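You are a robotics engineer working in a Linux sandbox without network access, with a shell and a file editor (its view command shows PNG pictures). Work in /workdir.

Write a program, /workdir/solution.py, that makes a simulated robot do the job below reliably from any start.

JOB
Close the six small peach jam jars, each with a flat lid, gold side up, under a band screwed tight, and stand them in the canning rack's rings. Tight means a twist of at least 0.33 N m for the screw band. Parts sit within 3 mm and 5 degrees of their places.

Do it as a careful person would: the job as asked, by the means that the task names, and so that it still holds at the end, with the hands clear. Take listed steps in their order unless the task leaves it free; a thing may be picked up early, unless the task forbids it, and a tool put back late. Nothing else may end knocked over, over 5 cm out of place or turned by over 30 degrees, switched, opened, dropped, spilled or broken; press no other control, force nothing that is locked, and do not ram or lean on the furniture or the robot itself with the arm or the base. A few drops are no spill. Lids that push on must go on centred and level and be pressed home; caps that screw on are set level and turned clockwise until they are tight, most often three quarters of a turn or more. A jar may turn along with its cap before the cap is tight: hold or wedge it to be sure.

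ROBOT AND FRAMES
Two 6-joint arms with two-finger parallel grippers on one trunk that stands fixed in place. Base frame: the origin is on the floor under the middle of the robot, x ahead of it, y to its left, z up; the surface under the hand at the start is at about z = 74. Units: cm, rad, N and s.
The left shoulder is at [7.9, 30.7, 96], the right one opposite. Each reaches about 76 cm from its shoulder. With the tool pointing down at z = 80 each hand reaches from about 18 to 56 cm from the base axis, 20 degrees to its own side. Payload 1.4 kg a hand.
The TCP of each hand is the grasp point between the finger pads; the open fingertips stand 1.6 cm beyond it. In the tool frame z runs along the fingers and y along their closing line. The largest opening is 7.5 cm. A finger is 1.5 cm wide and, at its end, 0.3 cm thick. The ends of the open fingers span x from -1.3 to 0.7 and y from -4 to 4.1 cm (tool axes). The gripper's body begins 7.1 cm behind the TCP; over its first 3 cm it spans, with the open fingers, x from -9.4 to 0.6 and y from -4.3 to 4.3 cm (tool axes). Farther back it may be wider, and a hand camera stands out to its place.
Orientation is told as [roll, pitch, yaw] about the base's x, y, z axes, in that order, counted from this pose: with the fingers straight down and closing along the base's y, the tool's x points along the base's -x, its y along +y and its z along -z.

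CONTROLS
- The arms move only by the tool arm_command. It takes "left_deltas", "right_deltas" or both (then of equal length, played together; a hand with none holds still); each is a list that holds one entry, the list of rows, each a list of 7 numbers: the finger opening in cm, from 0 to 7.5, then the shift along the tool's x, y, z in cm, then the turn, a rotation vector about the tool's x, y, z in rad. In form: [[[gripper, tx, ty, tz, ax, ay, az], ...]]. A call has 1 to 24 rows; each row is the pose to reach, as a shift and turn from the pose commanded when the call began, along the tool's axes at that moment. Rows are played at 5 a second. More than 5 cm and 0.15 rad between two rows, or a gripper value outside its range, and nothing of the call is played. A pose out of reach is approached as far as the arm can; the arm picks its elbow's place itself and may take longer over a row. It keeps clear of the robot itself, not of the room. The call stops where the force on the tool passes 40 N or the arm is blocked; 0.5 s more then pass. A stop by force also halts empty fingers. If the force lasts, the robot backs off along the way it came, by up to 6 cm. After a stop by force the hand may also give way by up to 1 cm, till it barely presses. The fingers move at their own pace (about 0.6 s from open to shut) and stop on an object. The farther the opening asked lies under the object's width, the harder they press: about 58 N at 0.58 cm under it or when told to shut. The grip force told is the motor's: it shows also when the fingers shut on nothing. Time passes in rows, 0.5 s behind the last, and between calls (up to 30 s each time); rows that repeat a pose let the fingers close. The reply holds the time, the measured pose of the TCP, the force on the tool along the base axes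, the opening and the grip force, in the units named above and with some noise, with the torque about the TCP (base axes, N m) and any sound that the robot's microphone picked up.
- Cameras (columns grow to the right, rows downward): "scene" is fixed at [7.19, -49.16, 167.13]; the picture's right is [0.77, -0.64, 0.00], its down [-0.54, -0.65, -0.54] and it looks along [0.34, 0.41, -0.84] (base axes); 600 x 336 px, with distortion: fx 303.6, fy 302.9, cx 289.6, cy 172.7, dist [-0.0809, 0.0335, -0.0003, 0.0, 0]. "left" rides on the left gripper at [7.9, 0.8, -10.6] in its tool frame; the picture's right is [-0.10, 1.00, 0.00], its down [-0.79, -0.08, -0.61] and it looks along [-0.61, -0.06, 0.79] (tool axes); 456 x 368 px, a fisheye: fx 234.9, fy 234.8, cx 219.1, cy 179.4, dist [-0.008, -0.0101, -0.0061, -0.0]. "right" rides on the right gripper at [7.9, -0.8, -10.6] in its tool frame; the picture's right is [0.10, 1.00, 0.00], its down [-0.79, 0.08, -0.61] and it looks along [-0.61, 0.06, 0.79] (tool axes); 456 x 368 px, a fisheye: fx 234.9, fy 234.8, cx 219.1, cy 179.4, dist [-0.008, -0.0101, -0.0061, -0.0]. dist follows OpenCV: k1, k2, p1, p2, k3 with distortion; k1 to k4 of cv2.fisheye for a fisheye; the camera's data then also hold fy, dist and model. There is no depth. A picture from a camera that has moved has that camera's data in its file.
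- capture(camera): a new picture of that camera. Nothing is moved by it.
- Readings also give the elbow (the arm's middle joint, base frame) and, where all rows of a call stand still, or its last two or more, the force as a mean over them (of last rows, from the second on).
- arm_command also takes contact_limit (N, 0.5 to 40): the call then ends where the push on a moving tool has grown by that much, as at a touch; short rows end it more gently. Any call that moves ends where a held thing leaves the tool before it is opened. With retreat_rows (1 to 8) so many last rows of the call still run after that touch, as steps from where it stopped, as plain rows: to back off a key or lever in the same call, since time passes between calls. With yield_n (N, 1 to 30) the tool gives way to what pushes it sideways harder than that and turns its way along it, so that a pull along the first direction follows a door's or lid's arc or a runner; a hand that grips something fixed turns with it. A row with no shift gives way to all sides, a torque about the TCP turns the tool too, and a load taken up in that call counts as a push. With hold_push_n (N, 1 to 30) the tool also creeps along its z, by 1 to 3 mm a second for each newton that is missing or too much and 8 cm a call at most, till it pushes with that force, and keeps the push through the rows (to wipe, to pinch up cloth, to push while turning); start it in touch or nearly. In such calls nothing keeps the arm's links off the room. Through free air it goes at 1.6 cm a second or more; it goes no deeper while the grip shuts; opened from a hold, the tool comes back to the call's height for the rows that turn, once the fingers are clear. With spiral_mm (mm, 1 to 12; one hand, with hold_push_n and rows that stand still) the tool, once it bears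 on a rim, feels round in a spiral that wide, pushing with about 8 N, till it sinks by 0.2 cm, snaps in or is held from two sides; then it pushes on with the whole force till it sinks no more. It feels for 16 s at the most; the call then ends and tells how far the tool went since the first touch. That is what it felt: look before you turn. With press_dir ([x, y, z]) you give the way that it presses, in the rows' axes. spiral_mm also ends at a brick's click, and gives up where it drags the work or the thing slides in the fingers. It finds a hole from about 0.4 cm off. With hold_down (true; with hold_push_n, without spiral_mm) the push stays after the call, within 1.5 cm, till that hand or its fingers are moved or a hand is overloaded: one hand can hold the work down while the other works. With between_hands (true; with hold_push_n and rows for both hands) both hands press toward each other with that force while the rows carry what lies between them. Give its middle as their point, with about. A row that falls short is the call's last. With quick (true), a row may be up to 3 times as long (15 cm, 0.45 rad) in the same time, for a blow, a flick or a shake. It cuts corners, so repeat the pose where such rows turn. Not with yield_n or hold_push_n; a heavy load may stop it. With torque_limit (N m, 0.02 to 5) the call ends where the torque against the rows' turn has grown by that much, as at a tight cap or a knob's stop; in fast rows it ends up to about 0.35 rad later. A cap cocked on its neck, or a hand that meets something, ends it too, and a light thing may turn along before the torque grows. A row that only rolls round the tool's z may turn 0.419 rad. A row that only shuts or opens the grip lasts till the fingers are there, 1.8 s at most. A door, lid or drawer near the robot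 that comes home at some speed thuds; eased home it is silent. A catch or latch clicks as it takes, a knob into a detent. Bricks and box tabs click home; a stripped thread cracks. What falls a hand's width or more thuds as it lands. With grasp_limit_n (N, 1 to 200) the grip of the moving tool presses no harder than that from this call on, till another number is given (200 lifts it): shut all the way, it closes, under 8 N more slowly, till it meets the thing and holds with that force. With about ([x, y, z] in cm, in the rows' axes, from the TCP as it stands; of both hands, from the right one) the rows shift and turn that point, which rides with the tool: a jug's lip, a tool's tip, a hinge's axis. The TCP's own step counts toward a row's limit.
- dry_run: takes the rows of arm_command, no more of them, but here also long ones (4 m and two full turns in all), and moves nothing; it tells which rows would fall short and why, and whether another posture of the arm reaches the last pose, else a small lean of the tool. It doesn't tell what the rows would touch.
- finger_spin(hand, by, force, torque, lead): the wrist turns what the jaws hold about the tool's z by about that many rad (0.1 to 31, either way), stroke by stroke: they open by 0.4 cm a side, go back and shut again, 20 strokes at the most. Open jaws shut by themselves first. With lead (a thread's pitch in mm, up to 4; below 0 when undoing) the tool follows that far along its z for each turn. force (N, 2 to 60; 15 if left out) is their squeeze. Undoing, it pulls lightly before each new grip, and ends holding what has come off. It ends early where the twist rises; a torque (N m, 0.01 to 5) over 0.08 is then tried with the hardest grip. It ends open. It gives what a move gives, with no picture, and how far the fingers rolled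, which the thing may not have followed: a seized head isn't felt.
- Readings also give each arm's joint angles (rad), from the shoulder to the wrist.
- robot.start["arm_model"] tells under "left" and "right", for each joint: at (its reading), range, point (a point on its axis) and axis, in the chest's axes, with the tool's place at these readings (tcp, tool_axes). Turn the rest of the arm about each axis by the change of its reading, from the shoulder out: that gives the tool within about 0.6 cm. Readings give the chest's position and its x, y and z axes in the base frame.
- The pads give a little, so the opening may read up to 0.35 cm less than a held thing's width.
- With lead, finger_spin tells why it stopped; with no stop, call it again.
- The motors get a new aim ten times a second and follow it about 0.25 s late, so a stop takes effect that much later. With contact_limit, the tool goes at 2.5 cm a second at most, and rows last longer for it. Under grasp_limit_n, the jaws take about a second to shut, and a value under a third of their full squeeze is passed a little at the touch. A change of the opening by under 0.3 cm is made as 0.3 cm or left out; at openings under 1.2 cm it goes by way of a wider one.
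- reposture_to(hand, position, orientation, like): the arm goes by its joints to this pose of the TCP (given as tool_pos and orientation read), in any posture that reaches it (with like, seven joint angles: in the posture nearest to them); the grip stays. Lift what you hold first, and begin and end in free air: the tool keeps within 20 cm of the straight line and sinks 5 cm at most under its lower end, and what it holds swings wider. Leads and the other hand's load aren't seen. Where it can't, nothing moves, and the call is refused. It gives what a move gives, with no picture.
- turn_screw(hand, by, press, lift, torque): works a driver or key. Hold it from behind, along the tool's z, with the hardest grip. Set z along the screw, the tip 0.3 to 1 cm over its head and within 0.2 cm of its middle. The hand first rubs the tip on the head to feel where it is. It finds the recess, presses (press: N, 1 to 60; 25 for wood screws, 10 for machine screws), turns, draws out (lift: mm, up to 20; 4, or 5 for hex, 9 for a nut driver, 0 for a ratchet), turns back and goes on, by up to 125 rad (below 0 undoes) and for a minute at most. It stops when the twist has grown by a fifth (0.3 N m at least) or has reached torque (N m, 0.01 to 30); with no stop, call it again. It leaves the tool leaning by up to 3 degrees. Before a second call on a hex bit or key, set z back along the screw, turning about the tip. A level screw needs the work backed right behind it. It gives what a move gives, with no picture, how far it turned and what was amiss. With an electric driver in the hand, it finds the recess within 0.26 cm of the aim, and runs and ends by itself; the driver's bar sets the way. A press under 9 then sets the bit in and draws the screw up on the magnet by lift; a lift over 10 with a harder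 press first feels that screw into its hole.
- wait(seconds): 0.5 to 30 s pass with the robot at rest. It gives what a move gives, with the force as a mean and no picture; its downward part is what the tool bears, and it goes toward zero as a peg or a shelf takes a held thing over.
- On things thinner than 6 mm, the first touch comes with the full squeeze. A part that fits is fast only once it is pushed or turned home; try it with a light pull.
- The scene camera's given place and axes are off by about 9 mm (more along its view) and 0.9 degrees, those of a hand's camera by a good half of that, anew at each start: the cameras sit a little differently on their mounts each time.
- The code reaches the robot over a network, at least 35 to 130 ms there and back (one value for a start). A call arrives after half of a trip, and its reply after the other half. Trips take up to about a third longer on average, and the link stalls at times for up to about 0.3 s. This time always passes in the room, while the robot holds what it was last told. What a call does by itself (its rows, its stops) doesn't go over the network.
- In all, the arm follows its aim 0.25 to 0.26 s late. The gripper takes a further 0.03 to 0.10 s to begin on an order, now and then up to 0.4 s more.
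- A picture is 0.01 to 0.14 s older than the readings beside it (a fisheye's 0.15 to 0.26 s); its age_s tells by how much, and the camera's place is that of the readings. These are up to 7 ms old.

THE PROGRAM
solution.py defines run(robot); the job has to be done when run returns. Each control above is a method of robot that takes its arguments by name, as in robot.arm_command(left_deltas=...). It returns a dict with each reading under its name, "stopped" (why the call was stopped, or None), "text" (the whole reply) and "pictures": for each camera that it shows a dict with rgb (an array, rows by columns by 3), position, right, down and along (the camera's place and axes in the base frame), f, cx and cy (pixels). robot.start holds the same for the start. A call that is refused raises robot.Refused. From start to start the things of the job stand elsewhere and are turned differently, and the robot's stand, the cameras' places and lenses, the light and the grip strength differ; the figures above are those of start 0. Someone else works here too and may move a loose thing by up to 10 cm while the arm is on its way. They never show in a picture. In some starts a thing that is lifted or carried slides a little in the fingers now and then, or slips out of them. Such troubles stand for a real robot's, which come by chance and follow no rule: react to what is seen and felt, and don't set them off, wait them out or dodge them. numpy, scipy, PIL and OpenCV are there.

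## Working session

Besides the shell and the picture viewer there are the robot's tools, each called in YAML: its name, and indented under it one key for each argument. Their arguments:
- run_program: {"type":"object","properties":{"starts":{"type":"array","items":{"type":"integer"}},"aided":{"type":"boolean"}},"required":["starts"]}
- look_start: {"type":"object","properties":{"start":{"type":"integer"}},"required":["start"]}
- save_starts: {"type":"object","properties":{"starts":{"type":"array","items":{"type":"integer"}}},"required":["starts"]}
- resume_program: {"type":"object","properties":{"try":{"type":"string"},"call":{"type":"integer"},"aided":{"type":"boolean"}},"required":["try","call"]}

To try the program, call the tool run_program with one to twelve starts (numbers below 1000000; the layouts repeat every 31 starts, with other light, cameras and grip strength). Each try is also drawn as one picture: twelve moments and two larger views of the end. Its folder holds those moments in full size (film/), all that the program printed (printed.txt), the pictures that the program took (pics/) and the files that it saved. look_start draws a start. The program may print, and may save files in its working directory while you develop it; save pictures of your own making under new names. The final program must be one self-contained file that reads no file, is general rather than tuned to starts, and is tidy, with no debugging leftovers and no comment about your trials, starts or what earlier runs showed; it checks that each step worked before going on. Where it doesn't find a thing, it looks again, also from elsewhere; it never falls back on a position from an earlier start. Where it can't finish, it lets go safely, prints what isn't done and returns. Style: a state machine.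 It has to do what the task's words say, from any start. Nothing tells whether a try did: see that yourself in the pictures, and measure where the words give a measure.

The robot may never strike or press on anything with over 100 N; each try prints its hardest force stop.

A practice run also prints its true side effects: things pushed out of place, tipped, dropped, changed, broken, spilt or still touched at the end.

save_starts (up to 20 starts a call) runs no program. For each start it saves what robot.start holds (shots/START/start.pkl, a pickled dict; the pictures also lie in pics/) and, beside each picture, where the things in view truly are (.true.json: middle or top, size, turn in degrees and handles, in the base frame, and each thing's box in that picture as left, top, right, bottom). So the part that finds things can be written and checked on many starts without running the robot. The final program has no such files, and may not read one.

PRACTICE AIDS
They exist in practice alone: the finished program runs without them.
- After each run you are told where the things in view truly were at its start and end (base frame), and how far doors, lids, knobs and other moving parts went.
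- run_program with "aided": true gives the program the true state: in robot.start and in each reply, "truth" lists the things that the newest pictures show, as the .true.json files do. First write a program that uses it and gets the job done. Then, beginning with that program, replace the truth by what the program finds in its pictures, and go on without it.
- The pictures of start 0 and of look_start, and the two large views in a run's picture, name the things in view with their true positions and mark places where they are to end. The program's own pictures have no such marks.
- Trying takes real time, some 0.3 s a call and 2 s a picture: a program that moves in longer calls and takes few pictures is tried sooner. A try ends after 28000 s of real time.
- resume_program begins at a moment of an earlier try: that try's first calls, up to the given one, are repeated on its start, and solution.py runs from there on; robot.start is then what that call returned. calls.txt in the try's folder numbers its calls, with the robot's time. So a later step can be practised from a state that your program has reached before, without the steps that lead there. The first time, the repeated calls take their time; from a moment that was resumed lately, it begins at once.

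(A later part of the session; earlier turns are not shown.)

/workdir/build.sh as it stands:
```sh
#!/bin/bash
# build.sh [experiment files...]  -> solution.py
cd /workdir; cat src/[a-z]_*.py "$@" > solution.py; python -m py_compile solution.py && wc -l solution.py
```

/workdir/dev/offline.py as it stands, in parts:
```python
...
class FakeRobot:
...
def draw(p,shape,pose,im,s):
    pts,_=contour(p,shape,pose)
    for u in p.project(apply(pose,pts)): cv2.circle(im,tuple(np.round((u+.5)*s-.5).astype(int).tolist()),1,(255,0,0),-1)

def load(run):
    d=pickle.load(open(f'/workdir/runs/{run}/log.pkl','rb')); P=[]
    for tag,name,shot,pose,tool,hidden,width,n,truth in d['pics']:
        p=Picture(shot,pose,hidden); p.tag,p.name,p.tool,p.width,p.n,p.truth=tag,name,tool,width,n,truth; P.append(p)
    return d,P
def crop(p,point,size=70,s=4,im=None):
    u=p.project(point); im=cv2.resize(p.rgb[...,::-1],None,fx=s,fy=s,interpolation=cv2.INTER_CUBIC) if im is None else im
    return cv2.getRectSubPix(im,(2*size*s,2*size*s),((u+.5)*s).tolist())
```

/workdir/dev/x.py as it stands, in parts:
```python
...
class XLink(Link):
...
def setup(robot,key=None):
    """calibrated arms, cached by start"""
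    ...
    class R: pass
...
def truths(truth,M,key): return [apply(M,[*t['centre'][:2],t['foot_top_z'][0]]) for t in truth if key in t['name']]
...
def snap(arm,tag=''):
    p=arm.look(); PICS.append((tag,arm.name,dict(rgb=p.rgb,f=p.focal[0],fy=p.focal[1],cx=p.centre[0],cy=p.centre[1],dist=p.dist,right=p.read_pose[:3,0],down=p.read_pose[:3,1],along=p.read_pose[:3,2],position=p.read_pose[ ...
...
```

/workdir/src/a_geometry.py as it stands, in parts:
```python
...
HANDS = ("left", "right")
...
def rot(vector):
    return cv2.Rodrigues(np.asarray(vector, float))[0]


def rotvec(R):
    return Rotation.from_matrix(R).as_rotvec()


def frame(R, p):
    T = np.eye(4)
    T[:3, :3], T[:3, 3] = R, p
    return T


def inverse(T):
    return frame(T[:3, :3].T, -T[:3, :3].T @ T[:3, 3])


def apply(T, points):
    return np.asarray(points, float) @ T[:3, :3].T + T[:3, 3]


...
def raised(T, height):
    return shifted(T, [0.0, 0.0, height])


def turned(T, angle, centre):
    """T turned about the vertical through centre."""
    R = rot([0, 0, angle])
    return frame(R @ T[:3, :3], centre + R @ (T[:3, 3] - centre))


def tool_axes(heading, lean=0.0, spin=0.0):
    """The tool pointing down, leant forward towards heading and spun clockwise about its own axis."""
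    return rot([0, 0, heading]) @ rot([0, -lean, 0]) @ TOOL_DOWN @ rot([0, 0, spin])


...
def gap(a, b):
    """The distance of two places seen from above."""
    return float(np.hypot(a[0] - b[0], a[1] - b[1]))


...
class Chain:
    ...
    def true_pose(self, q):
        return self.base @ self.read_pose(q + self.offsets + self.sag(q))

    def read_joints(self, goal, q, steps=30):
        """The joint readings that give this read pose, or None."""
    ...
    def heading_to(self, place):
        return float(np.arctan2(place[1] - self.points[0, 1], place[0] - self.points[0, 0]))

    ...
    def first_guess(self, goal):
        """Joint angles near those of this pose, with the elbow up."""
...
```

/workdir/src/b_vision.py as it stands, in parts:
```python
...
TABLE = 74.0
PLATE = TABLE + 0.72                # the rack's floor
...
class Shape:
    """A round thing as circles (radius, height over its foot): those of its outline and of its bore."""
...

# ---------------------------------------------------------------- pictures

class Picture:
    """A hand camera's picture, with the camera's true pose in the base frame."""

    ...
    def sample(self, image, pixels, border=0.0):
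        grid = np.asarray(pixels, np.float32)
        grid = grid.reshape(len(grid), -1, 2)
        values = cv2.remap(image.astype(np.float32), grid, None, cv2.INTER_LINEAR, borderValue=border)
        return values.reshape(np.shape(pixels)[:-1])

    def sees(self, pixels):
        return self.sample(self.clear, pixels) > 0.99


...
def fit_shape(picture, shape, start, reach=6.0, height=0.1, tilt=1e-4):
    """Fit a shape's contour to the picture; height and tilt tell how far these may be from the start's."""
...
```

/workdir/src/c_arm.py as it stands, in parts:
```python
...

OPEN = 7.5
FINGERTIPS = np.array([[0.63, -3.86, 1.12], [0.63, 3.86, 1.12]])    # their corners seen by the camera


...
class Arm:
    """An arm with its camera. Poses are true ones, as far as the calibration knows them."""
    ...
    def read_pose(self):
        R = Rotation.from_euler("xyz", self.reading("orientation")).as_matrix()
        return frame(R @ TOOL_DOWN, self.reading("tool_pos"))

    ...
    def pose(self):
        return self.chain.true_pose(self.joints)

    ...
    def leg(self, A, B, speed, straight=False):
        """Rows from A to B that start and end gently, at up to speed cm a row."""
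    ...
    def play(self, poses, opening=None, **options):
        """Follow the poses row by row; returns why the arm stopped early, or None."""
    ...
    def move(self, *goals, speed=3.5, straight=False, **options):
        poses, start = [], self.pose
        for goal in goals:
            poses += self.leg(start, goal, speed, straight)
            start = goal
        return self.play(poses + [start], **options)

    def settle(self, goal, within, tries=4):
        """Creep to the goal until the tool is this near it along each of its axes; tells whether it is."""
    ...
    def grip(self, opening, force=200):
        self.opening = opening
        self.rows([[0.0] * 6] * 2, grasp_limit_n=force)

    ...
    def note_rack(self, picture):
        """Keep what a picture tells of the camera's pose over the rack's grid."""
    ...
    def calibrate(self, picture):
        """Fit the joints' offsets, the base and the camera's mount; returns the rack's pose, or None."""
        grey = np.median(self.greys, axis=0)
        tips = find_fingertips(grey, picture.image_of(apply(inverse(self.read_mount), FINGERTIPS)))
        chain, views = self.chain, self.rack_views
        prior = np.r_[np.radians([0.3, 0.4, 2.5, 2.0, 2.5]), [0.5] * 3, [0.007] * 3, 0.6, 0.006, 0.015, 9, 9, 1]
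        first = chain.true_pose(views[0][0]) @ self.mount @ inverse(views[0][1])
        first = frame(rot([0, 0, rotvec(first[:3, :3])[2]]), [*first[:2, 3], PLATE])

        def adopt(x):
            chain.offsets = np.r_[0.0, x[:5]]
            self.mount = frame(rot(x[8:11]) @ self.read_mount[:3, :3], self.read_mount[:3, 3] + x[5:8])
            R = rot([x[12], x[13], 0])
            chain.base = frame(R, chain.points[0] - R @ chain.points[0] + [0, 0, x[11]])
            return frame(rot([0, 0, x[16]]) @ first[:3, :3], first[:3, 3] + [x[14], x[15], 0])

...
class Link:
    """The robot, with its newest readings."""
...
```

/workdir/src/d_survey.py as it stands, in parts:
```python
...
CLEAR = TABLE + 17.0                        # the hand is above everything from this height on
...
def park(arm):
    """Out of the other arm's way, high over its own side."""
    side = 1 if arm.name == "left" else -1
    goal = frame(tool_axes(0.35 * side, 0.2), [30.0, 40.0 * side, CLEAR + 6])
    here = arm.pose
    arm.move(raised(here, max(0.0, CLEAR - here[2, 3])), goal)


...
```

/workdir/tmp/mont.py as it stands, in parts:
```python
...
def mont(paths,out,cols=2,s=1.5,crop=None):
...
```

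View /workdir/tmp/a.png

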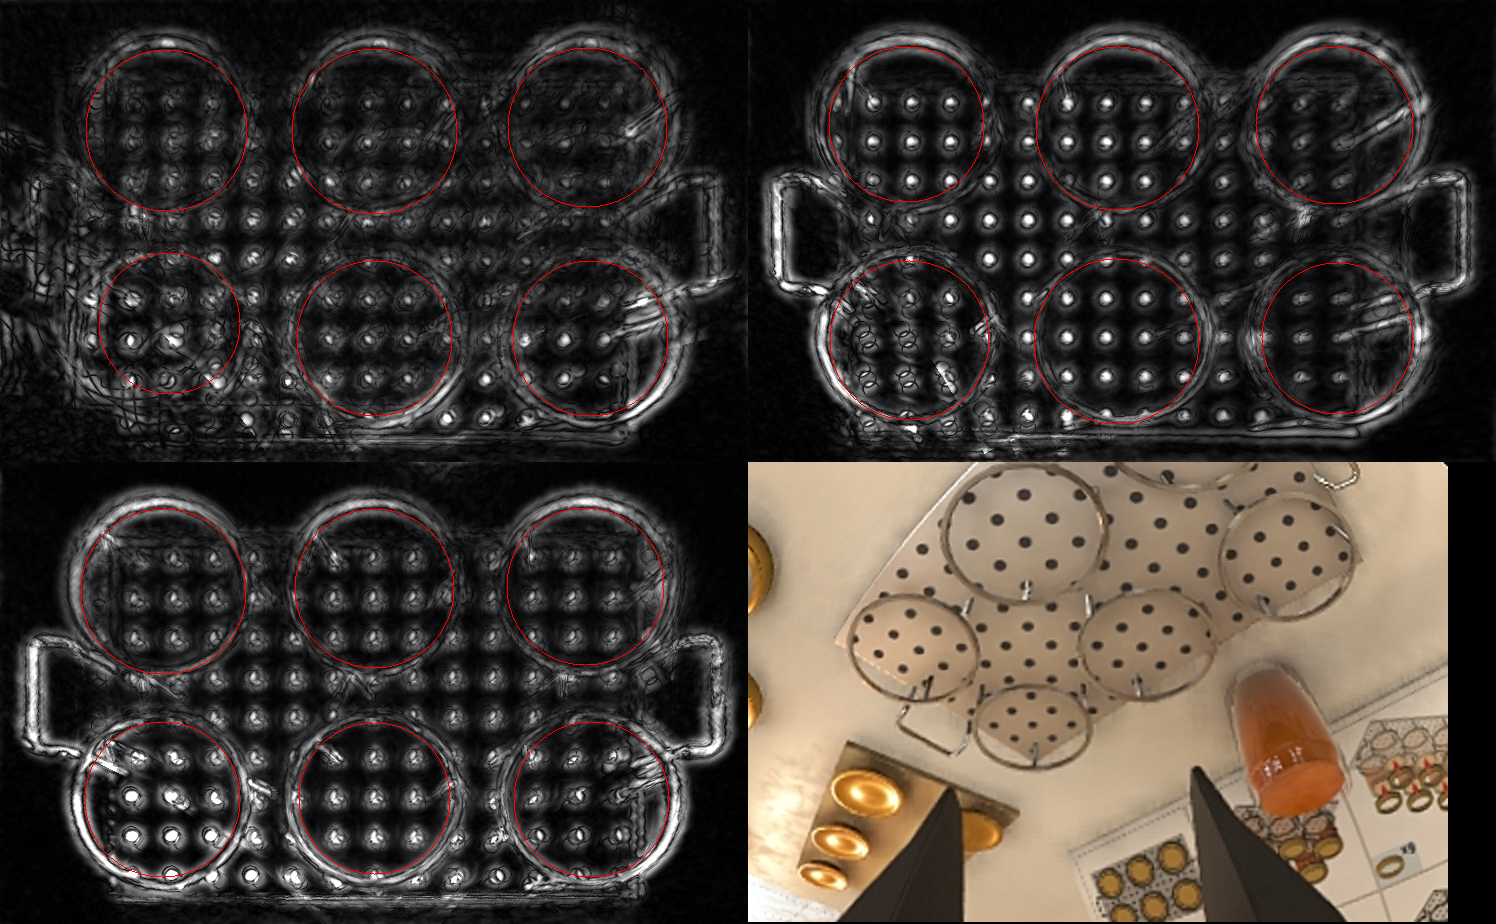

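```bash
cd /workdir && cat > tmp/t14.py <<'E'
exec(open('dev/offline.py').read())
ims=[]
for s in (9,12):
    P=[p for p in load('006_start%d'%s)[1] if p.tag[0]=='lid']
    for p in P[:4]:
        c=p.tag[1]; print(c); im=cv2.resize(p.rgb[...,::-1],None,fx=3,fy=3,interpolation=cv2.INTER_CUBIC)
        draw(p,Shape([(3.35,0.2),(3.35,0.3)]),frame(np.eye(3),c),im,3); ims.append(crop(p,c,62,3,im))
mont(ims,'tmp/a.png',4,1)
import json
print([t for t in load('006_start9')[1][12].truth if 'lid' in t['name']])
E
python tmp/t14.py
```

```text
[ 45.52 -33.18  75.8 ]
[ 45.52 -33.18  75.8 ]
[ 45.52 -33.18  75.8 ]
[ 45.52 -33.18  75.8 ]
[ 48.93 -26.23  75.8 ]
[ 48.93 -26.23  75.8 ]
[ 48.93 -26.23  75.8 ]
[ 48.93 -26.23  75.8 ]
[{'name': 'flat jam lid', 'centre': [47.3, -13.7, 76.0], 'size': [6.7, 6.7, 0.4], 'yaw': 178.0, 'tilt': 0, 'foot_top_z': [75.8, 76.2]}, {'name': 'flat jam lid', 'centre': [47.0, -23.7, 76.0], 'size': [6.7, 6.7, 0.4], 'yaw': 178.0, 'tilt': 0, 'foot_top_z': [75.8, 76.2]}, {'name': 'flat jam lid', 'centre': [46.6, -33.6, 76.0], 'size': [6.7, 6.7, 0.4], 'yaw': 178.0, 'tilt': 0, 'foot_top_z': [75.8, 76.2]}, {'name': 'flat jam lid', 'centre': [57.3, -14.0, 76.0], 'size': [6.7, 6.7, 0.4], 'yaw': 178.0, 'tilt': 0, 'foot_top_z': [75.8, 76.2]}, {'name': 'flat jam lid', 'centre': [56.9, -24.0, 76.0], 'size': [6.7, 6.7, 0.4], 'yaw': 178.0, 'tilt': 0, 'foot_top_z': [75.8, 76.2]}, {'name': 'flat jam lid', 'centre': [56.6, -34.0, 76.0], 'size': [6.7, 6.7, 0.4], 'yaw': 178.0, 'tilt': 0, 'foot_top_z': [75.8, 76.2]}]
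```

View /workdir/tmp/a.png

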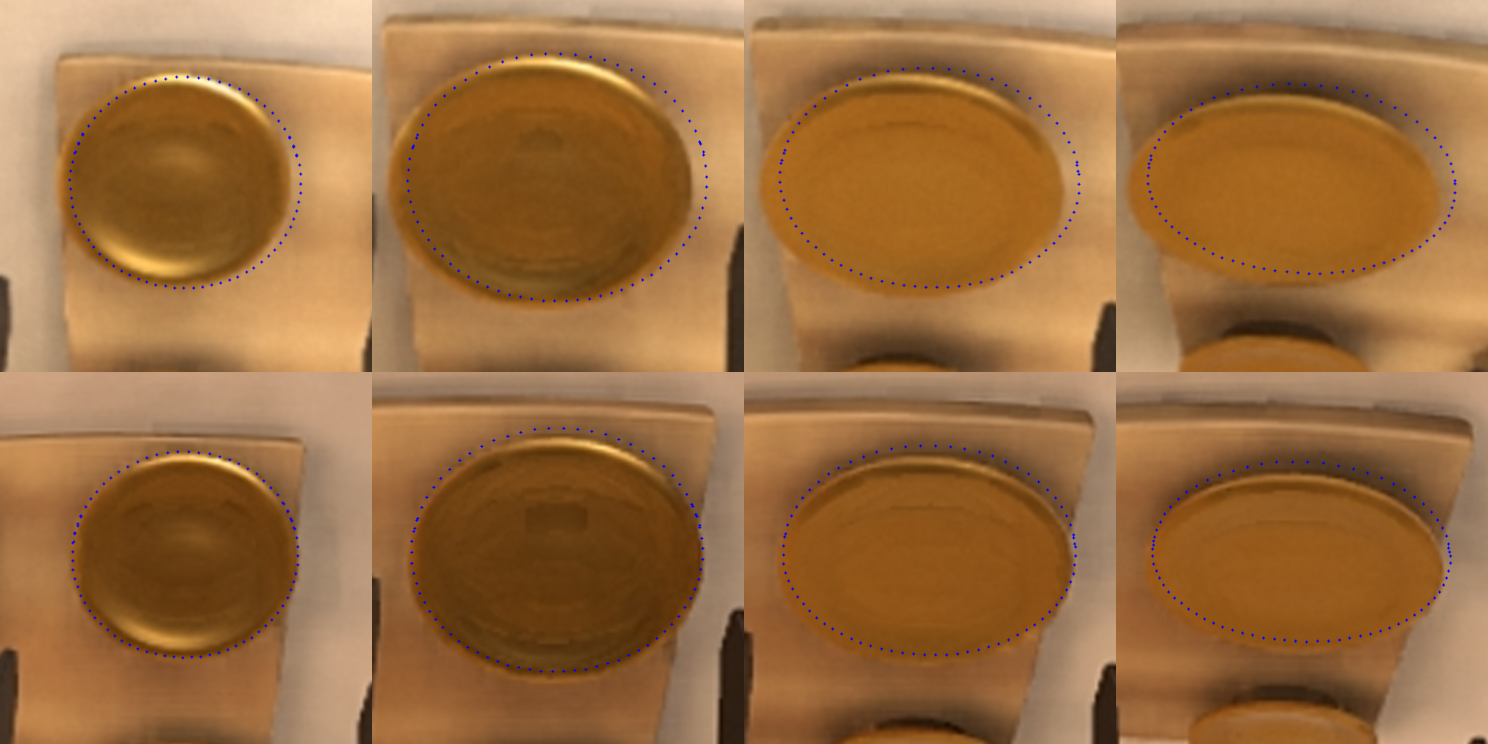

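```bash
cd /workdir && cat > tmp/t15.py <<'E'
exec(open('dev/offline.py').read())
from PIL import Image
SH={'band':(Shape([(3.59,0.1),(3.59,1.25),(3.5,1.55)],[(2.8,1.55),(3.55,0.0)]),0.0,1.0),'lid':(Shape([(3.29,2.1),(3.29,2.2)]),0,2.15),'jam jar':(Shape([(2.86,9.2)],far_side=True),0,9.2)}
keys={9:'42331ac4',15:'20eafc63',12:'08c91343'}; OUT={}
for s,key in keys.items():
    c=pickle.load(open(f'cache/{key}.pkl','rb')); st=c['start']; truth=st['truth']; rack=c['rack']
    t=truth[0]; yaw=np.radians(t['yaw']); a=rotvec(rack[:3,:3])[2]; yw=a+((yaw-a+np.pi/2)%np.pi-np.pi/2); TR=frame(rot([0,0,yw]),[*t['centre'][:2],PLATE]); M=rack@inverse(TR)
    for h in HANDS:
        arm=Arm(Link(FakeRobot(st)),h); arm.chain.offsets,arm.chain.base,arm.mount,arm.hidden=c[h]; RV=[];OB=[]
        for f in sorted(glob.glob(f'runs/006_start{s}/pics/*_{h}.json')):
            j=json.load(open(f)); shot=dict(st['pictures'][h]); shot.update({k:j[k] for k in ('position','right','down','along')}); shot['rgb']=np.array(Image.open(f[:-4]+'png').convert('RGB'))
            p=Picture(shot,hidden=arm.hidden); T=p.read_pose@inverse(arm.read_mount); q=arm.chain.read_joints(T,arm.chain.first_guess(T)); p.joints=q; p.tool=arm.chain.true_pose(q); p.pose=p.tool@arm.mount
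            n=len(arm.rack_views); arm.note_rack(p)
            if len(arm.rack_views)>n:
                _,cam,holes=arm.rack_views[-1]; seen=inverse(rack)@p.pose@inverse(cam); R=rot([0,0,np.round(rotvec(seen[:3,:3])[2]/(np.pi/2))*np.pi/2]); mid=holes.mean(0)
                off=np.array([1.,0,0]); stp=np.round((apply(seen,mid)-R@mid-off)/2)*[2,2,0]+off; cam=frame(R,stp)@cam
                if np.linalg.norm(cam[:3,3])<42 and len(holes)>35: RV.append((q,cam))
            for t in truth:
                for k,(sh,_,z) in SH.items():
                    if k not in t['name']: continue
                    w=np.array([*t['centre'][:2],TABLE]); cc=apply(M,w)
                    if np.linalg.norm(cc+[0,0,z]-p.pose[:3,3])>30 or (s==12 and k=='band' and w[1]<-30): continue
                    ft=fit_shape(p,sh,frame(np.eye(3),cc),6,height=0.4)
                    if ft.seen>0.85 and ft.support>0.6 and gap(ft.place,cc)<1: OB.append((q,k,w+[0,0,z],apply(inverse(p.pose),ft.place+[0,0,z])))
        OUT[s,h]=(arm.chain,arm.read_mount,arm.mount,TR,M,RV,OB); print(s,h,len(RV),len(OB))
pickle.dump(OUT,open('tmp/pool.pkl','wb'))
E
python tmp/t15.py; cat > tmp/t16.py <<'E'
exec(open('dev/offline.py').read())
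OUT=pickle.load(open('tmp/pool.pkl','rb')); SAG0=SAG.copy()
def solve(ch,rm,m0,TR,M,RV,OB,tilt,j23,use=True,jz=0.0):
    prior=np.r_[np.radians([j23,j23,2.5,2,2.5]),[.5]*3,[.007]*3,2,2,1,tilt,tilt,.03,.05,.05,.006]
    def res(x,full=False):
        ch.offsets=np.r_[0,x[:5]]; mount=frame(rot(x[8:11])@rm[:3,:3],rm[:3,3]+x[5:8]); R=rot(x[14:17]); ch.base=frame(R,ch.points[0]-R@ch.points[0]+x[11:14])
        rack=frame(rot([0,0,x[19]])@TR[:3,:3],TR[:3,3]+[x[17],x[18],0]); r=[];o=[]
        for q,cam in RV:
            E=inverse(ch.true_pose(q))@rack@cam@inverse(mount); r.append(np.r_[E[:3,3]/.06,rotvec(E[:3,:3])/.002])
        for q,k,w,loc in OB:
            C=ch.true_pose(q)@mount; e=apply(C,loc)-w-[0,0,jz*(k=='jam jar')]; d=C[:3,:3]@loc; d/=np.linalg.norm(d); o.append((e-0.7*d*(e@d))/.07 if not full else e)
        tips=(apply(inverse(mount),FINGERTIPS)-apply(inverse(m0),FINGERTIPS)).ravel()/.03
        if full: return np.array(r),np.array(o)
        return np.r_[np.ravel(r),np.ravel(o) if use else [],tips,x/prior]
    f=least_squares(res,np.zeros(len(prior)),loss='soft_l1',f_scale=2,x_scale=prior,max_nfev=15); return f,res(f.x,True)
if __name__=='__main__':
  for name,tilt,j23,sg in (('tilt',.015,.3,1),('notilt',.0005,1.0,1),('both',.015,1.0,1),('notilt sag2',.0005,1.0,2),('notilt sag0',.0005,1.0,0)):
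    SAG=SAG0*sg; tot=0; print(name)
    for key,v in OUT.items():
        f,(r,o)=solve(*v,tilt,j23); tot+=f.cost
        zz={k:np.mean([e[2] for e,ob in zip(o,v[-1]) if ob[1]==k]+[]) for k in set(ob[1] for ob in v[-1])}
        print(' ',key,'cost %.0f'%f.cost,'rack %.2f'%np.sqrt((r**2).mean()),'obj',np.sqrt((o**2).mean(0)),'off',np.degrees(f.x[:5]),'base',f.x[11:14],np.degrees(f.x[14:17]),{k[:3]:round(float(z),2) for k,z in zz.items()})
    print(' total',tot)
E
python tmp/t16.py
```

```text
9 left 18 31
9 right 14 36
15 left 20 15
15 right 12 55
12 left 11 23
12 right 14 37
tilt
  (9, 'left') cost 323 rack 5.07 obj [0.11 0.08 0.07] off [-0.02  0.07  4.74  1.81 -0.56] base [ 2.02 -0.32 -0.3 ] [-0.18 -0.58 -0.38] {'jam': -0.03, 'ban': -0.02}
  (9, 'right') cost 114 rack 1.19 obj [0.16 0.21 0.18] off [ 0.9  -0.71  5.1  -0.03 -0.56] base [ 1.83 -0.12 -0.6 ] [ 0.3  -1.23  0.08] {'lid': -0.1, 'jam': -0.05, 'ban': -0.02}
  (15, 'left') cost 61 rack 0.97 obj [0.06 0.06 0.07] off [ 0.2  -0.63 -3.25 -0.22 -2.53] base [-1.54 -0.01  0.1 ] [-0.05 -0.62  0.03] {'jam': -0.07, 'ban': -0.03}
  (15, 'right') cost 136 rack 1.28 obj [0.16 0.19 0.14] off [ 0.68 -0.12  1.14 -0.27 -2.92] base [ 0.48  0.3  -0.12] [ 0.18 -1.21 -0.36] {'lid': 0.01, 'jam': -0.06, 'ban': -0.06}
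  (12, 'left') cost 36 rack 0.78 obj [0.09 0.07 0.06] off [ 0.31 -0.45 -0.51  0.99  3.13] base [-0.35  0.11  0.08] [-0.02 -0.59 -0.31] {'jam': -0.03, 'ban': -0.03}
  (12, 'right') cost 121 rack 1.07 obj [0.33 0.18 0.2 ] off [0.4  0.03 1.35 0.04 2.15] base [ 0.65 -0.01 -0.09] [ 0.11 -0.89 -0.22] {'lid': 0.04, 'ban': -0.01}
 total 790.0297635967798
notilt
  (9, 'left') cost 336 rack 5.11 obj [0.1  0.09 0.09] off [-0.72  0.32  4.66  1.93 -0.55] base [ 2.05 -0.38 -0.26] [-0.02 -0.03 -0.39] {'jam': -0.01, 'ban': -0.04}
  (9, 'right') cost 166 rack 1.37 obj [0.16 0.21 0.21] off [-0.05 -0.48  5.09  0.33 -0.4 ] base [ 1.93 -0.08 -0.57] [-0.01 -0.42  0.26] {'lid': -0.13, 'jam': -0.04, 'ban': -0.03}
  (15, 'left') cost 82 rack 1.14 obj [0.05 0.08 0.07] off [-0.34 -0.55 -3.27 -0.12 -2.5 ] base [-1.53 -0.02  0.12] [-0.01 -0.12 -0.01] {'jam': -0.06, 'ban': -0.06}
  (15, 'right') cost 192 rack 1.43 obj [0.17 0.18 0.15] off [ 0.14  0.03  1.02  0.04 -2.73] base [ 0.56  0.29 -0.01] [-0.03 -0.61 -0.2 ] {'lid': -0.01, 'jam': -0.01, 'ban': -0.05}
  (12, 'left') cost 41 rack 0.82 obj [0.1  0.09 0.07] off [-0.15 -0.54 -0.42  1.31  3.18] base [-0.38  0.06  0.07] [ 0.01 -0.02 -0.4 ] {'jam': -0.05, 'ban': -0.02}
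  (12, 'right') cost 154 rack 1.30 obj [0.33 0.18 0.19] off [-0.32  0.27  1.2   0.35  2.26] base [0.7  0.01 0.01] [-0.02 -0.18 -0.07] {'lid': 0.02, 'ban': -0.02}
 total 972.2264818791969
both
  (9, 'left') cost 323 rack 5.07 obj [0.11 0.08 0.07] off [-0.03  0.09  4.73  1.81 -0.56] base [ 2.02 -0.32 -0.3 ] [-0.18 -0.57 -0.38] {'jam': -0.03, 'ban': -0.02}
  (9, 'right') cost 109 rack 1.17 obj [0.15 0.21 0.19] off [ 1.11 -0.83  5.14 -0.06 -0.58] base [ 1.81 -0.14 -0.59] [ 0.36 -1.33  0.07] {'lid': -0.11, 'jam': -0.05, 'ban': -0.01}
  (15, 'left') cost 58 rack 0.96 obj [0.06 0.06 0.08] off [ 0.25 -0.75 -3.14 -0.22 -2.52] base [-1.55 -0.    0.06] [-0.06 -0.64  0.02] {'jam': -0.07, 'ban': -0.02}
  (15, 'right') cost 134 rack 1.27 obj [0.16 0.19 0.14] off [ 0.83 -0.18  1.14 -0.29 -2.92] base [ 0.47  0.28 -0.12] [ 0.23 -1.28 -0.35] {'lid': 0.01, 'jam': -0.05, 'ban': -0.05}
  (12, 'left') cost 34 rack 0.78 obj [0.09 0.07 0.06] off [ 0.47 -0.58 -0.42  0.96  3.14] base [-0.36  0.13  0.05] [-0.06 -0.7  -0.32] {'jam': -0.03, 'ban': -0.02}
  (12, 'right') cost 120 rack 1.06 obj [0.33 0.18 0.2 ] off [0.48 0.   1.34 0.03 2.16] base [ 0.64 -0.02 -0.08] [ 0.12 -0.93 -0.22] {'lid': 0.03, 'ban': -0.0}
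 total 777.4160074560664
notilt sag2
  (9, 'left') cost 339 rack 5.10 obj [0.09 0.09 0.08] off [-1.18  0.14  4.66  1.93 -0.53] base [ 2.07 -0.39 -0.34] [-0.02 -0.03 -0.37] {'jam': -0.01, 'ban': -0.03}
  (9, 'right') cost 171 rack 1.48 obj [0.17 0.21 0.22] off [-0.84 -0.33  4.91  0.39 -0.4 ] base [ 1.97 -0.05 -0.67] [-0.01 -0.34  0.27] {'lid': -0.13, 'jam': -0.05, 'ban': -0.01}
  (15, 'left') cost 90 rack 1.19 obj [0.05 0.07 0.06] off [-0.77 -0.74 -3.21 -0.15 -2.48] base [-1.5  -0.03  0.04] [ 0.   -0.14  0.03] {'jam': -0.05, 'ban': -0.05}
  (15, 'right') cost 194 rack 1.53 obj [0.17 0.18 0.16] off [-0.78  0.17  0.94  0.11 -2.81] base [ 0.57  0.32 -0.16] [-0.03 -0.52 -0.19] {'lid': -0.01, 'jam': -0.01, 'ban': -0.05}
  (12, 'left') cost 46 rack 0.85 obj [0.09 0.08 0.07] off [-0.78 -0.61 -0.42  1.3   3.18] base [-0.37  0.04 -0.05] [ 0.01 -0.02 -0.37] {'jam': -0.04, 'ban': -0.04}
  (12, 'right') cost 165 rack 1.34 obj [0.35 0.18 0.2 ] off [-0.94  0.26  1.13  0.35  2.26] base [ 0.73  0.   -0.07] [-0.03 -0.16 -0.06] {'lid': 0.03, 'ban': -0.0}
 total 1004.2732708363352
notilt sag0
  (9, 'left') cost 345 rack 5.13 obj [0.12 0.1  0.09] off [-0.28  0.51  4.66  1.93 -0.58] base [ 2.04 -0.37 -0.18] [-0.04 -0.03 -0.41] {'jam': -0.02, 'ban': -0.05}
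  (9, 'right') cost 178 rack 1.37 obj [0.15 0.22 0.2 ] off [ 0.73 -0.61  5.25  0.28 -0.39] base [ 1.91 -0.12 -0.47] [-0.   -0.5   0.25] {'lid': -0.13, 'jam': -0.02, 'ban': -0.04}
  (15, 'left') cost 91 rack 1.21 obj [0.07 0.1  0.08] off [ 0.08 -0.37 -3.32 -0.1  -2.51] base [-1.55 -0.02  0.19] [-0.02 -0.1  -0.04] {'jam': -0.07, 'ban': -0.07}
  (15, 'right') cost 211 rack 1.42 obj [0.17 0.18 0.14] off [ 1.08 -0.14  1.1  -0.04 -2.69] base [0.55 0.26 0.15] [-0.03 -0.68 -0.21] {'lid': -0.01, 'jam': -0.02, 'ban': -0.04}
  (12, 'left') cost 49 rack 0.84 obj [0.11 0.09 0.08] off [ 0.47 -0.45 -0.46  1.33  3.17] base [-0.39  0.07  0.2 ] [ 0.01 -0.02 -0.42] {'jam': -0.06, 'ban': -0.01}
  (12, 'right') cost 158 rack 1.37 obj [0.32 0.18 0.19] off [0.28 0.3  1.24 0.36 2.26] base [0.68 0.03 0.11] [-0.01 -0.19 -0.08] {'lid': 0.02, 'ban': -0.04}
 total 1031.6388786160242
```

```bash
cd /workdir && cat > tmp/t17.py <<'E'
exec(open('dev/offline.py').read())
old_edges=find_edges
def any_edges(picture,pixels,normals,reach):
    if reach>2.6: return old_edges(picture,pixels,normals,reach)
    steps=np.arange(-reach-2,reach+2.01,0.5); lines=pixels[:,None]+steps[:,None]*normals[:,None]
    im=np.stack([picture.sample(cv2.GaussianBlur(picture.rgb[...,k].astype(np.float32),(0,0),0.5),lines) for k in range(3)],-1)
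    seen=picture.sees(lines); im=np.log(im+25)
    d=(im[:,5:-3]-im[:,3:-5])+0.5*(im[:,6:-2]-im[:,2:-6]); rise=np.linalg.norm(d,axis=-1)
    usable=seen[:,:-8]&seen[:,8:]; offsets=steps[4:-4]
    score=np.where(usable,rise,0)*np.exp(-0.5*(offsets/(1.2*reach))**2)
    best=np.clip(np.argmax(score,axis=1),1,len(offsets)-2); index=np.arange(len(pixels))
    before,peak,after=(rise[index,best+k] for k in (-1,0,1)); fine=np.clip(0.5*(after-before)/np.maximum(2*peak-before-after,1e-6),-1,1)
    return offsets[best]+0.5*fine,usable[index,best]&(peak>0.1)&(peak>=before)&(peak>=after),seen[:,len(steps)//2]
D=[load('006_start%d'%s)[1] for s in (9,15,12)]
SH={'band':Shape([(3.59,0.1),(3.59,1.25),(3.5,1.55)],[(2.8,1.55),(3.55,0.0)]),'lid':Shape([(3.3,2.05),(3.3,2.15)]),'jam jar':Shape([(2.86,9.2)],far_side=True)}
ims=[]
for name,find_edges in (('blue',old_edges),('any',any_edges)):
  for kind,sh in SH.items():
    out=[];sup=[];zs=[]
    for P in D:
        G={}
        for p in P:
            if p.tag[0]==kind:
                c=p.tag[1]*[1,1,0]+[0,0,TABLE]; f=fit_shape(p,sh,frame(np.eye(3),c),9,height=0.5); f=fit_shape(p,sh,f.pose,3,height=0.5)
                if f.support>0.3 and gap(f.place,c)<1: G.setdefault(tuple(c),[]).append(f.place); sup.append(f.support)
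                if name=='any' and kind=='lid' and len(ims)<8:
                    im=cv2.resize(p.rgb[...,::-1],None,fx=3,fy=3,interpolation=cv2.INTER_CUBIC); draw(p,sh,f.pose,im,3); ims.append(crop(p,apply(f.pose,[0,0,2]),62,3,im))
        for c,v in G.items(): out+=list(v-np.mean(v,0)); zs.append(np.mean(v,0)[2]-TABLE)
    print(name,kind,len(out),np.std(out,0).round(3).tolist(),'sup',np.percentile(sup,[5,50]),'z',np.array(zs))
mont(ims,'tmp/a.png',4,1)
E
python tmp/t17.py
```

```text
blue band 26 [0.06, 0.055, 0.019] sup [0.63 0.75] z [ 0.05 -0.01  0.04  0.01  0.08  0.18]
blue lid 30 [0.078, 0.084, 0.167] sup [0.53 0.68] z [0.27 0.08 0.3  0.16 0.16 0.31]
blue jam jar 30 [0.05, 0.057, 0.065] sup [0.63 0.78] z [-0.08 -0.07 -0.   -0.16 -0.05 -0.01]
any band 26 [0.07, 0.061, 0.025] sup [0.58 0.65] z [-0.02 -0.09 -0.03 -0.06  0.02  0.13]
any lid 30 [0.131, 0.098, 0.256] sup [0.48 0.65] z [0.17 0.08 0.22 0.15 0.13 0.27]
any jam jar 30 [0.077, 0.079, 0.12] sup [0.74 0.88] z [-0.23 -0.25 -0.16 -0.31 -0.18 -0.23]
```

View /workdir/tmp/a.png

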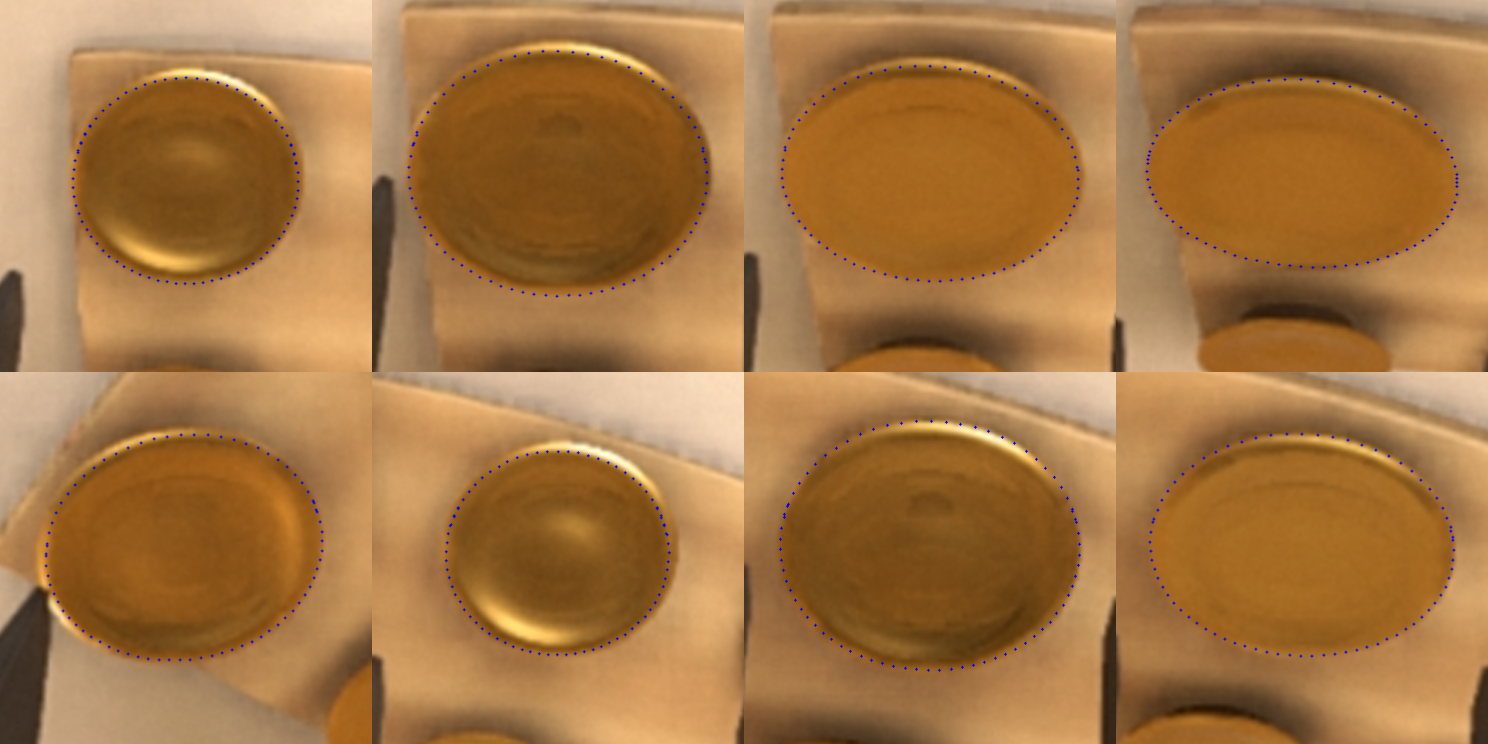

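```bash
cd /workdir && python - <<'E'
s=open('src/c_arm.py').read()
s=s.replace("[0.007] * 3, 0.6, 0.006, 0.015, 9, 9, 1]","[0.007] * 3, 0.6, 0.004, 0.008, 9, 9, 1]")
s=s.replace("R = rot([x[12], x[13], 0])","R = rot([x[12], x[13] + BASE_PITCH, 0])")
s=s.replace("OPEN = 7.5\n","OPEN = 7.5\nBASE_PITCH = -0.015      # the arms' feet usually stand tilted back by this much\n")
open('src/c_arm.py','w').write(s)
s=open('src/b_vision.py').read()
s=s.replace('''

# ---------------------------------------------------------------- pictures
''','''

JAR_HEIGHT, JAM_LEVEL, BAND_HEIGHT = 9.8, 9.15, 1.55
JAR = Shape([(2.86, JAM_LEVEL)], far_side=True)     # the glass hardly shows; the jam's top does
LID = Shape([(3.29, 0.25), (3.29, 0.35)])
BAND = Shape([(3.59, 0.1), (3.59, 1.25), (3.5, BAND_HEIGHT)], [(2.8, BAND_HEIGHT), (3.55, 0.0)])


# ---------------------------------------------------------------- pictures
''')
open('src/b_vision.py','w').write(s)
E
cat >> dev/x.py <<'E'
def F(a):
    r=a.link.reply; return 'F',np.array(r.get(a.name+'_contact_force')),'M',np.array(r[a.name+'_wrist_torque']),'gap',a.width,'gf',r[a.name+'_gripper_force']
def tr(a,key,M,near):
    L=[t for t in a.link.reply.get('truth',[]) if key in t['name']]
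    if not L: return None
    t=min(L,key=lambda t:gap(apply(M,t['centre']),near)); return (apply(M,t['centre']).round(2).tolist(),t['foot_top_z'],'yaw',t['yaw'],'tilt',t['tilt'],{k:v for k,v in t.items() if k not in('name','centre','size','yaw','tilt','foot_top_z','box')})
def sight(a,shape,foot,tag,height=0.3,tilt=1e-4,reach=9):
    p=snap(a,(tag,np.array(foot))); f=fit_shape(p,shape,frame(np.eye(3),foot),reach,height,tilt); f=fit_shape(p,shape,frame(f.pose[:3,:3],[*f.place[:2],foot[2]]),3,height,tilt)
    print(f'  see {tag} n={a.link.n}',f.place,'sup %.2f seen %.2f tilt %.3f'%(f.support,f.seen,f.tilt)); return f
def over(a,T):
    h=a.pose; z=max(0,CLEAR-T[2,3]); a.move(raised(h,max(0,CLEAR-h[2,3])),raised(T,z)); 
    if z: a.move(T)
def hold_pose(a,point,lean,depth=0.0,spin=0.0):
    "tool pose with point (thing's middle) at tool (-0.3,0,depth)"
    R=tool_axes(a.chain.heading_to(point),lean,spin); return frame(R,point-R@[-0.3,0,depth])
E
cat > dev/e_lid.py <<'E'
def experiment(robot):
    link,(L,R),rack,M,start=setup(robot); park(L); park(R)
    T0=start['truth']; near=lambda a,k:sorted(truths(T0,M,k),key=a.chain.distance_to)
    # touch the table
    a=R; a.grip(0)
    for xy in ([36,-52],[22,-3]):
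        T=frame(tool_axes(a.chain.heading_to(xy)),[*xy,77.5]); over(a,T); a.settle(T,0.1); print('before',*F(a))
        a.play(a.leg(a.pose,raised(T,-3.2),0.3,True),contact_limit=5); print('touch',a.pose[:3,3],*F(a)); print(link.reply['text'][:300] if xy[0]==36 else '')
        a.move(raised(T,5))
    a.grip(OPEN)
    jar=near(R,'jam jar')[0]; lid=near(R,'lid')[1]; lean=0.3
    over(a,raised(hold_pose(a,lid+[0,0,.3],lean,0.8),4)); f=sight(a,LID,lid,'lid'); print(tr(a,'lid',M,lid))
    G=hold_pose(a,f.place+[0,0,.3],lean,0.8); a.settle(raised(G,2),0.1); a.move(G,speed=0.8,straight=True); print('settled',a.settle(G,[.2,.15,.15]),(inverse(a.pose)@G)[:3,3],*F(a))
    a.grip(0,12); print(*F(a)); snap(a,('held',apply(a.pose,[0,0,1]))); print(tr(a,'lid',M,lid))
    here=a.pose; inhand=inverse(here)@frame(np.eye(3),f.place); a.move(raised(here,5),speed=1.5,straight=True); print(*F(a))
    g=sight(a,LID,(a.pose@inhand)[:3,3],'held',0.2,0.05); print('  expected',(a.pose@inhand)[:3,3],tr(a,'lid',M,lid))
    over(a,raised(hold_pose(a,jar+[0,0,10],lean,0.8),9)); j=sight(a,JAR,jar,'jar'); print(tr(a,'jam jar',M,jar))
    g=sight(a,LID,(a.pose@inhand)[:3,3],'held',0.2,0.05); print('  expected',(a.pose@inhand)[:3,3],tr(a,'lid',M,jar))
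    G=turned(frame(np.eye(3),[*j.place[:2],TABLE+9.7]),a.chain.heading_to(jar)-a.chain.heading_to(lid),np.array([*j.place[:2],0]))@inverse(inhand)
    a.move(raised(G,0.6),speed=1.5); print('settled',a.settle(raised(G,0.6),0.07),*F(a)); snap(a,('above',jar+[0,0,10])); print(tr(a,'lid',M,jar))
    a.move(G,speed=0.3,straight=True); print((a.pose@inhand)[:3,3],*F(a)); snap(a,('on',jar+[0,0,10])); print(tr(a,'lid',M,jar))
    a.grip(OPEN); a.move(raised(a.pose,4),speed=1,straight=True); sight(a,LID,np.array([*j.place[:2],TABLE+9.7]),'placed'); print(tr(a,'lid',M,jar),tr(a,'jam jar',M,jar))
E
rm -r cache; ./build.sh dev/x.py dev/e_lid.py
```

```text
760 solution.py
```

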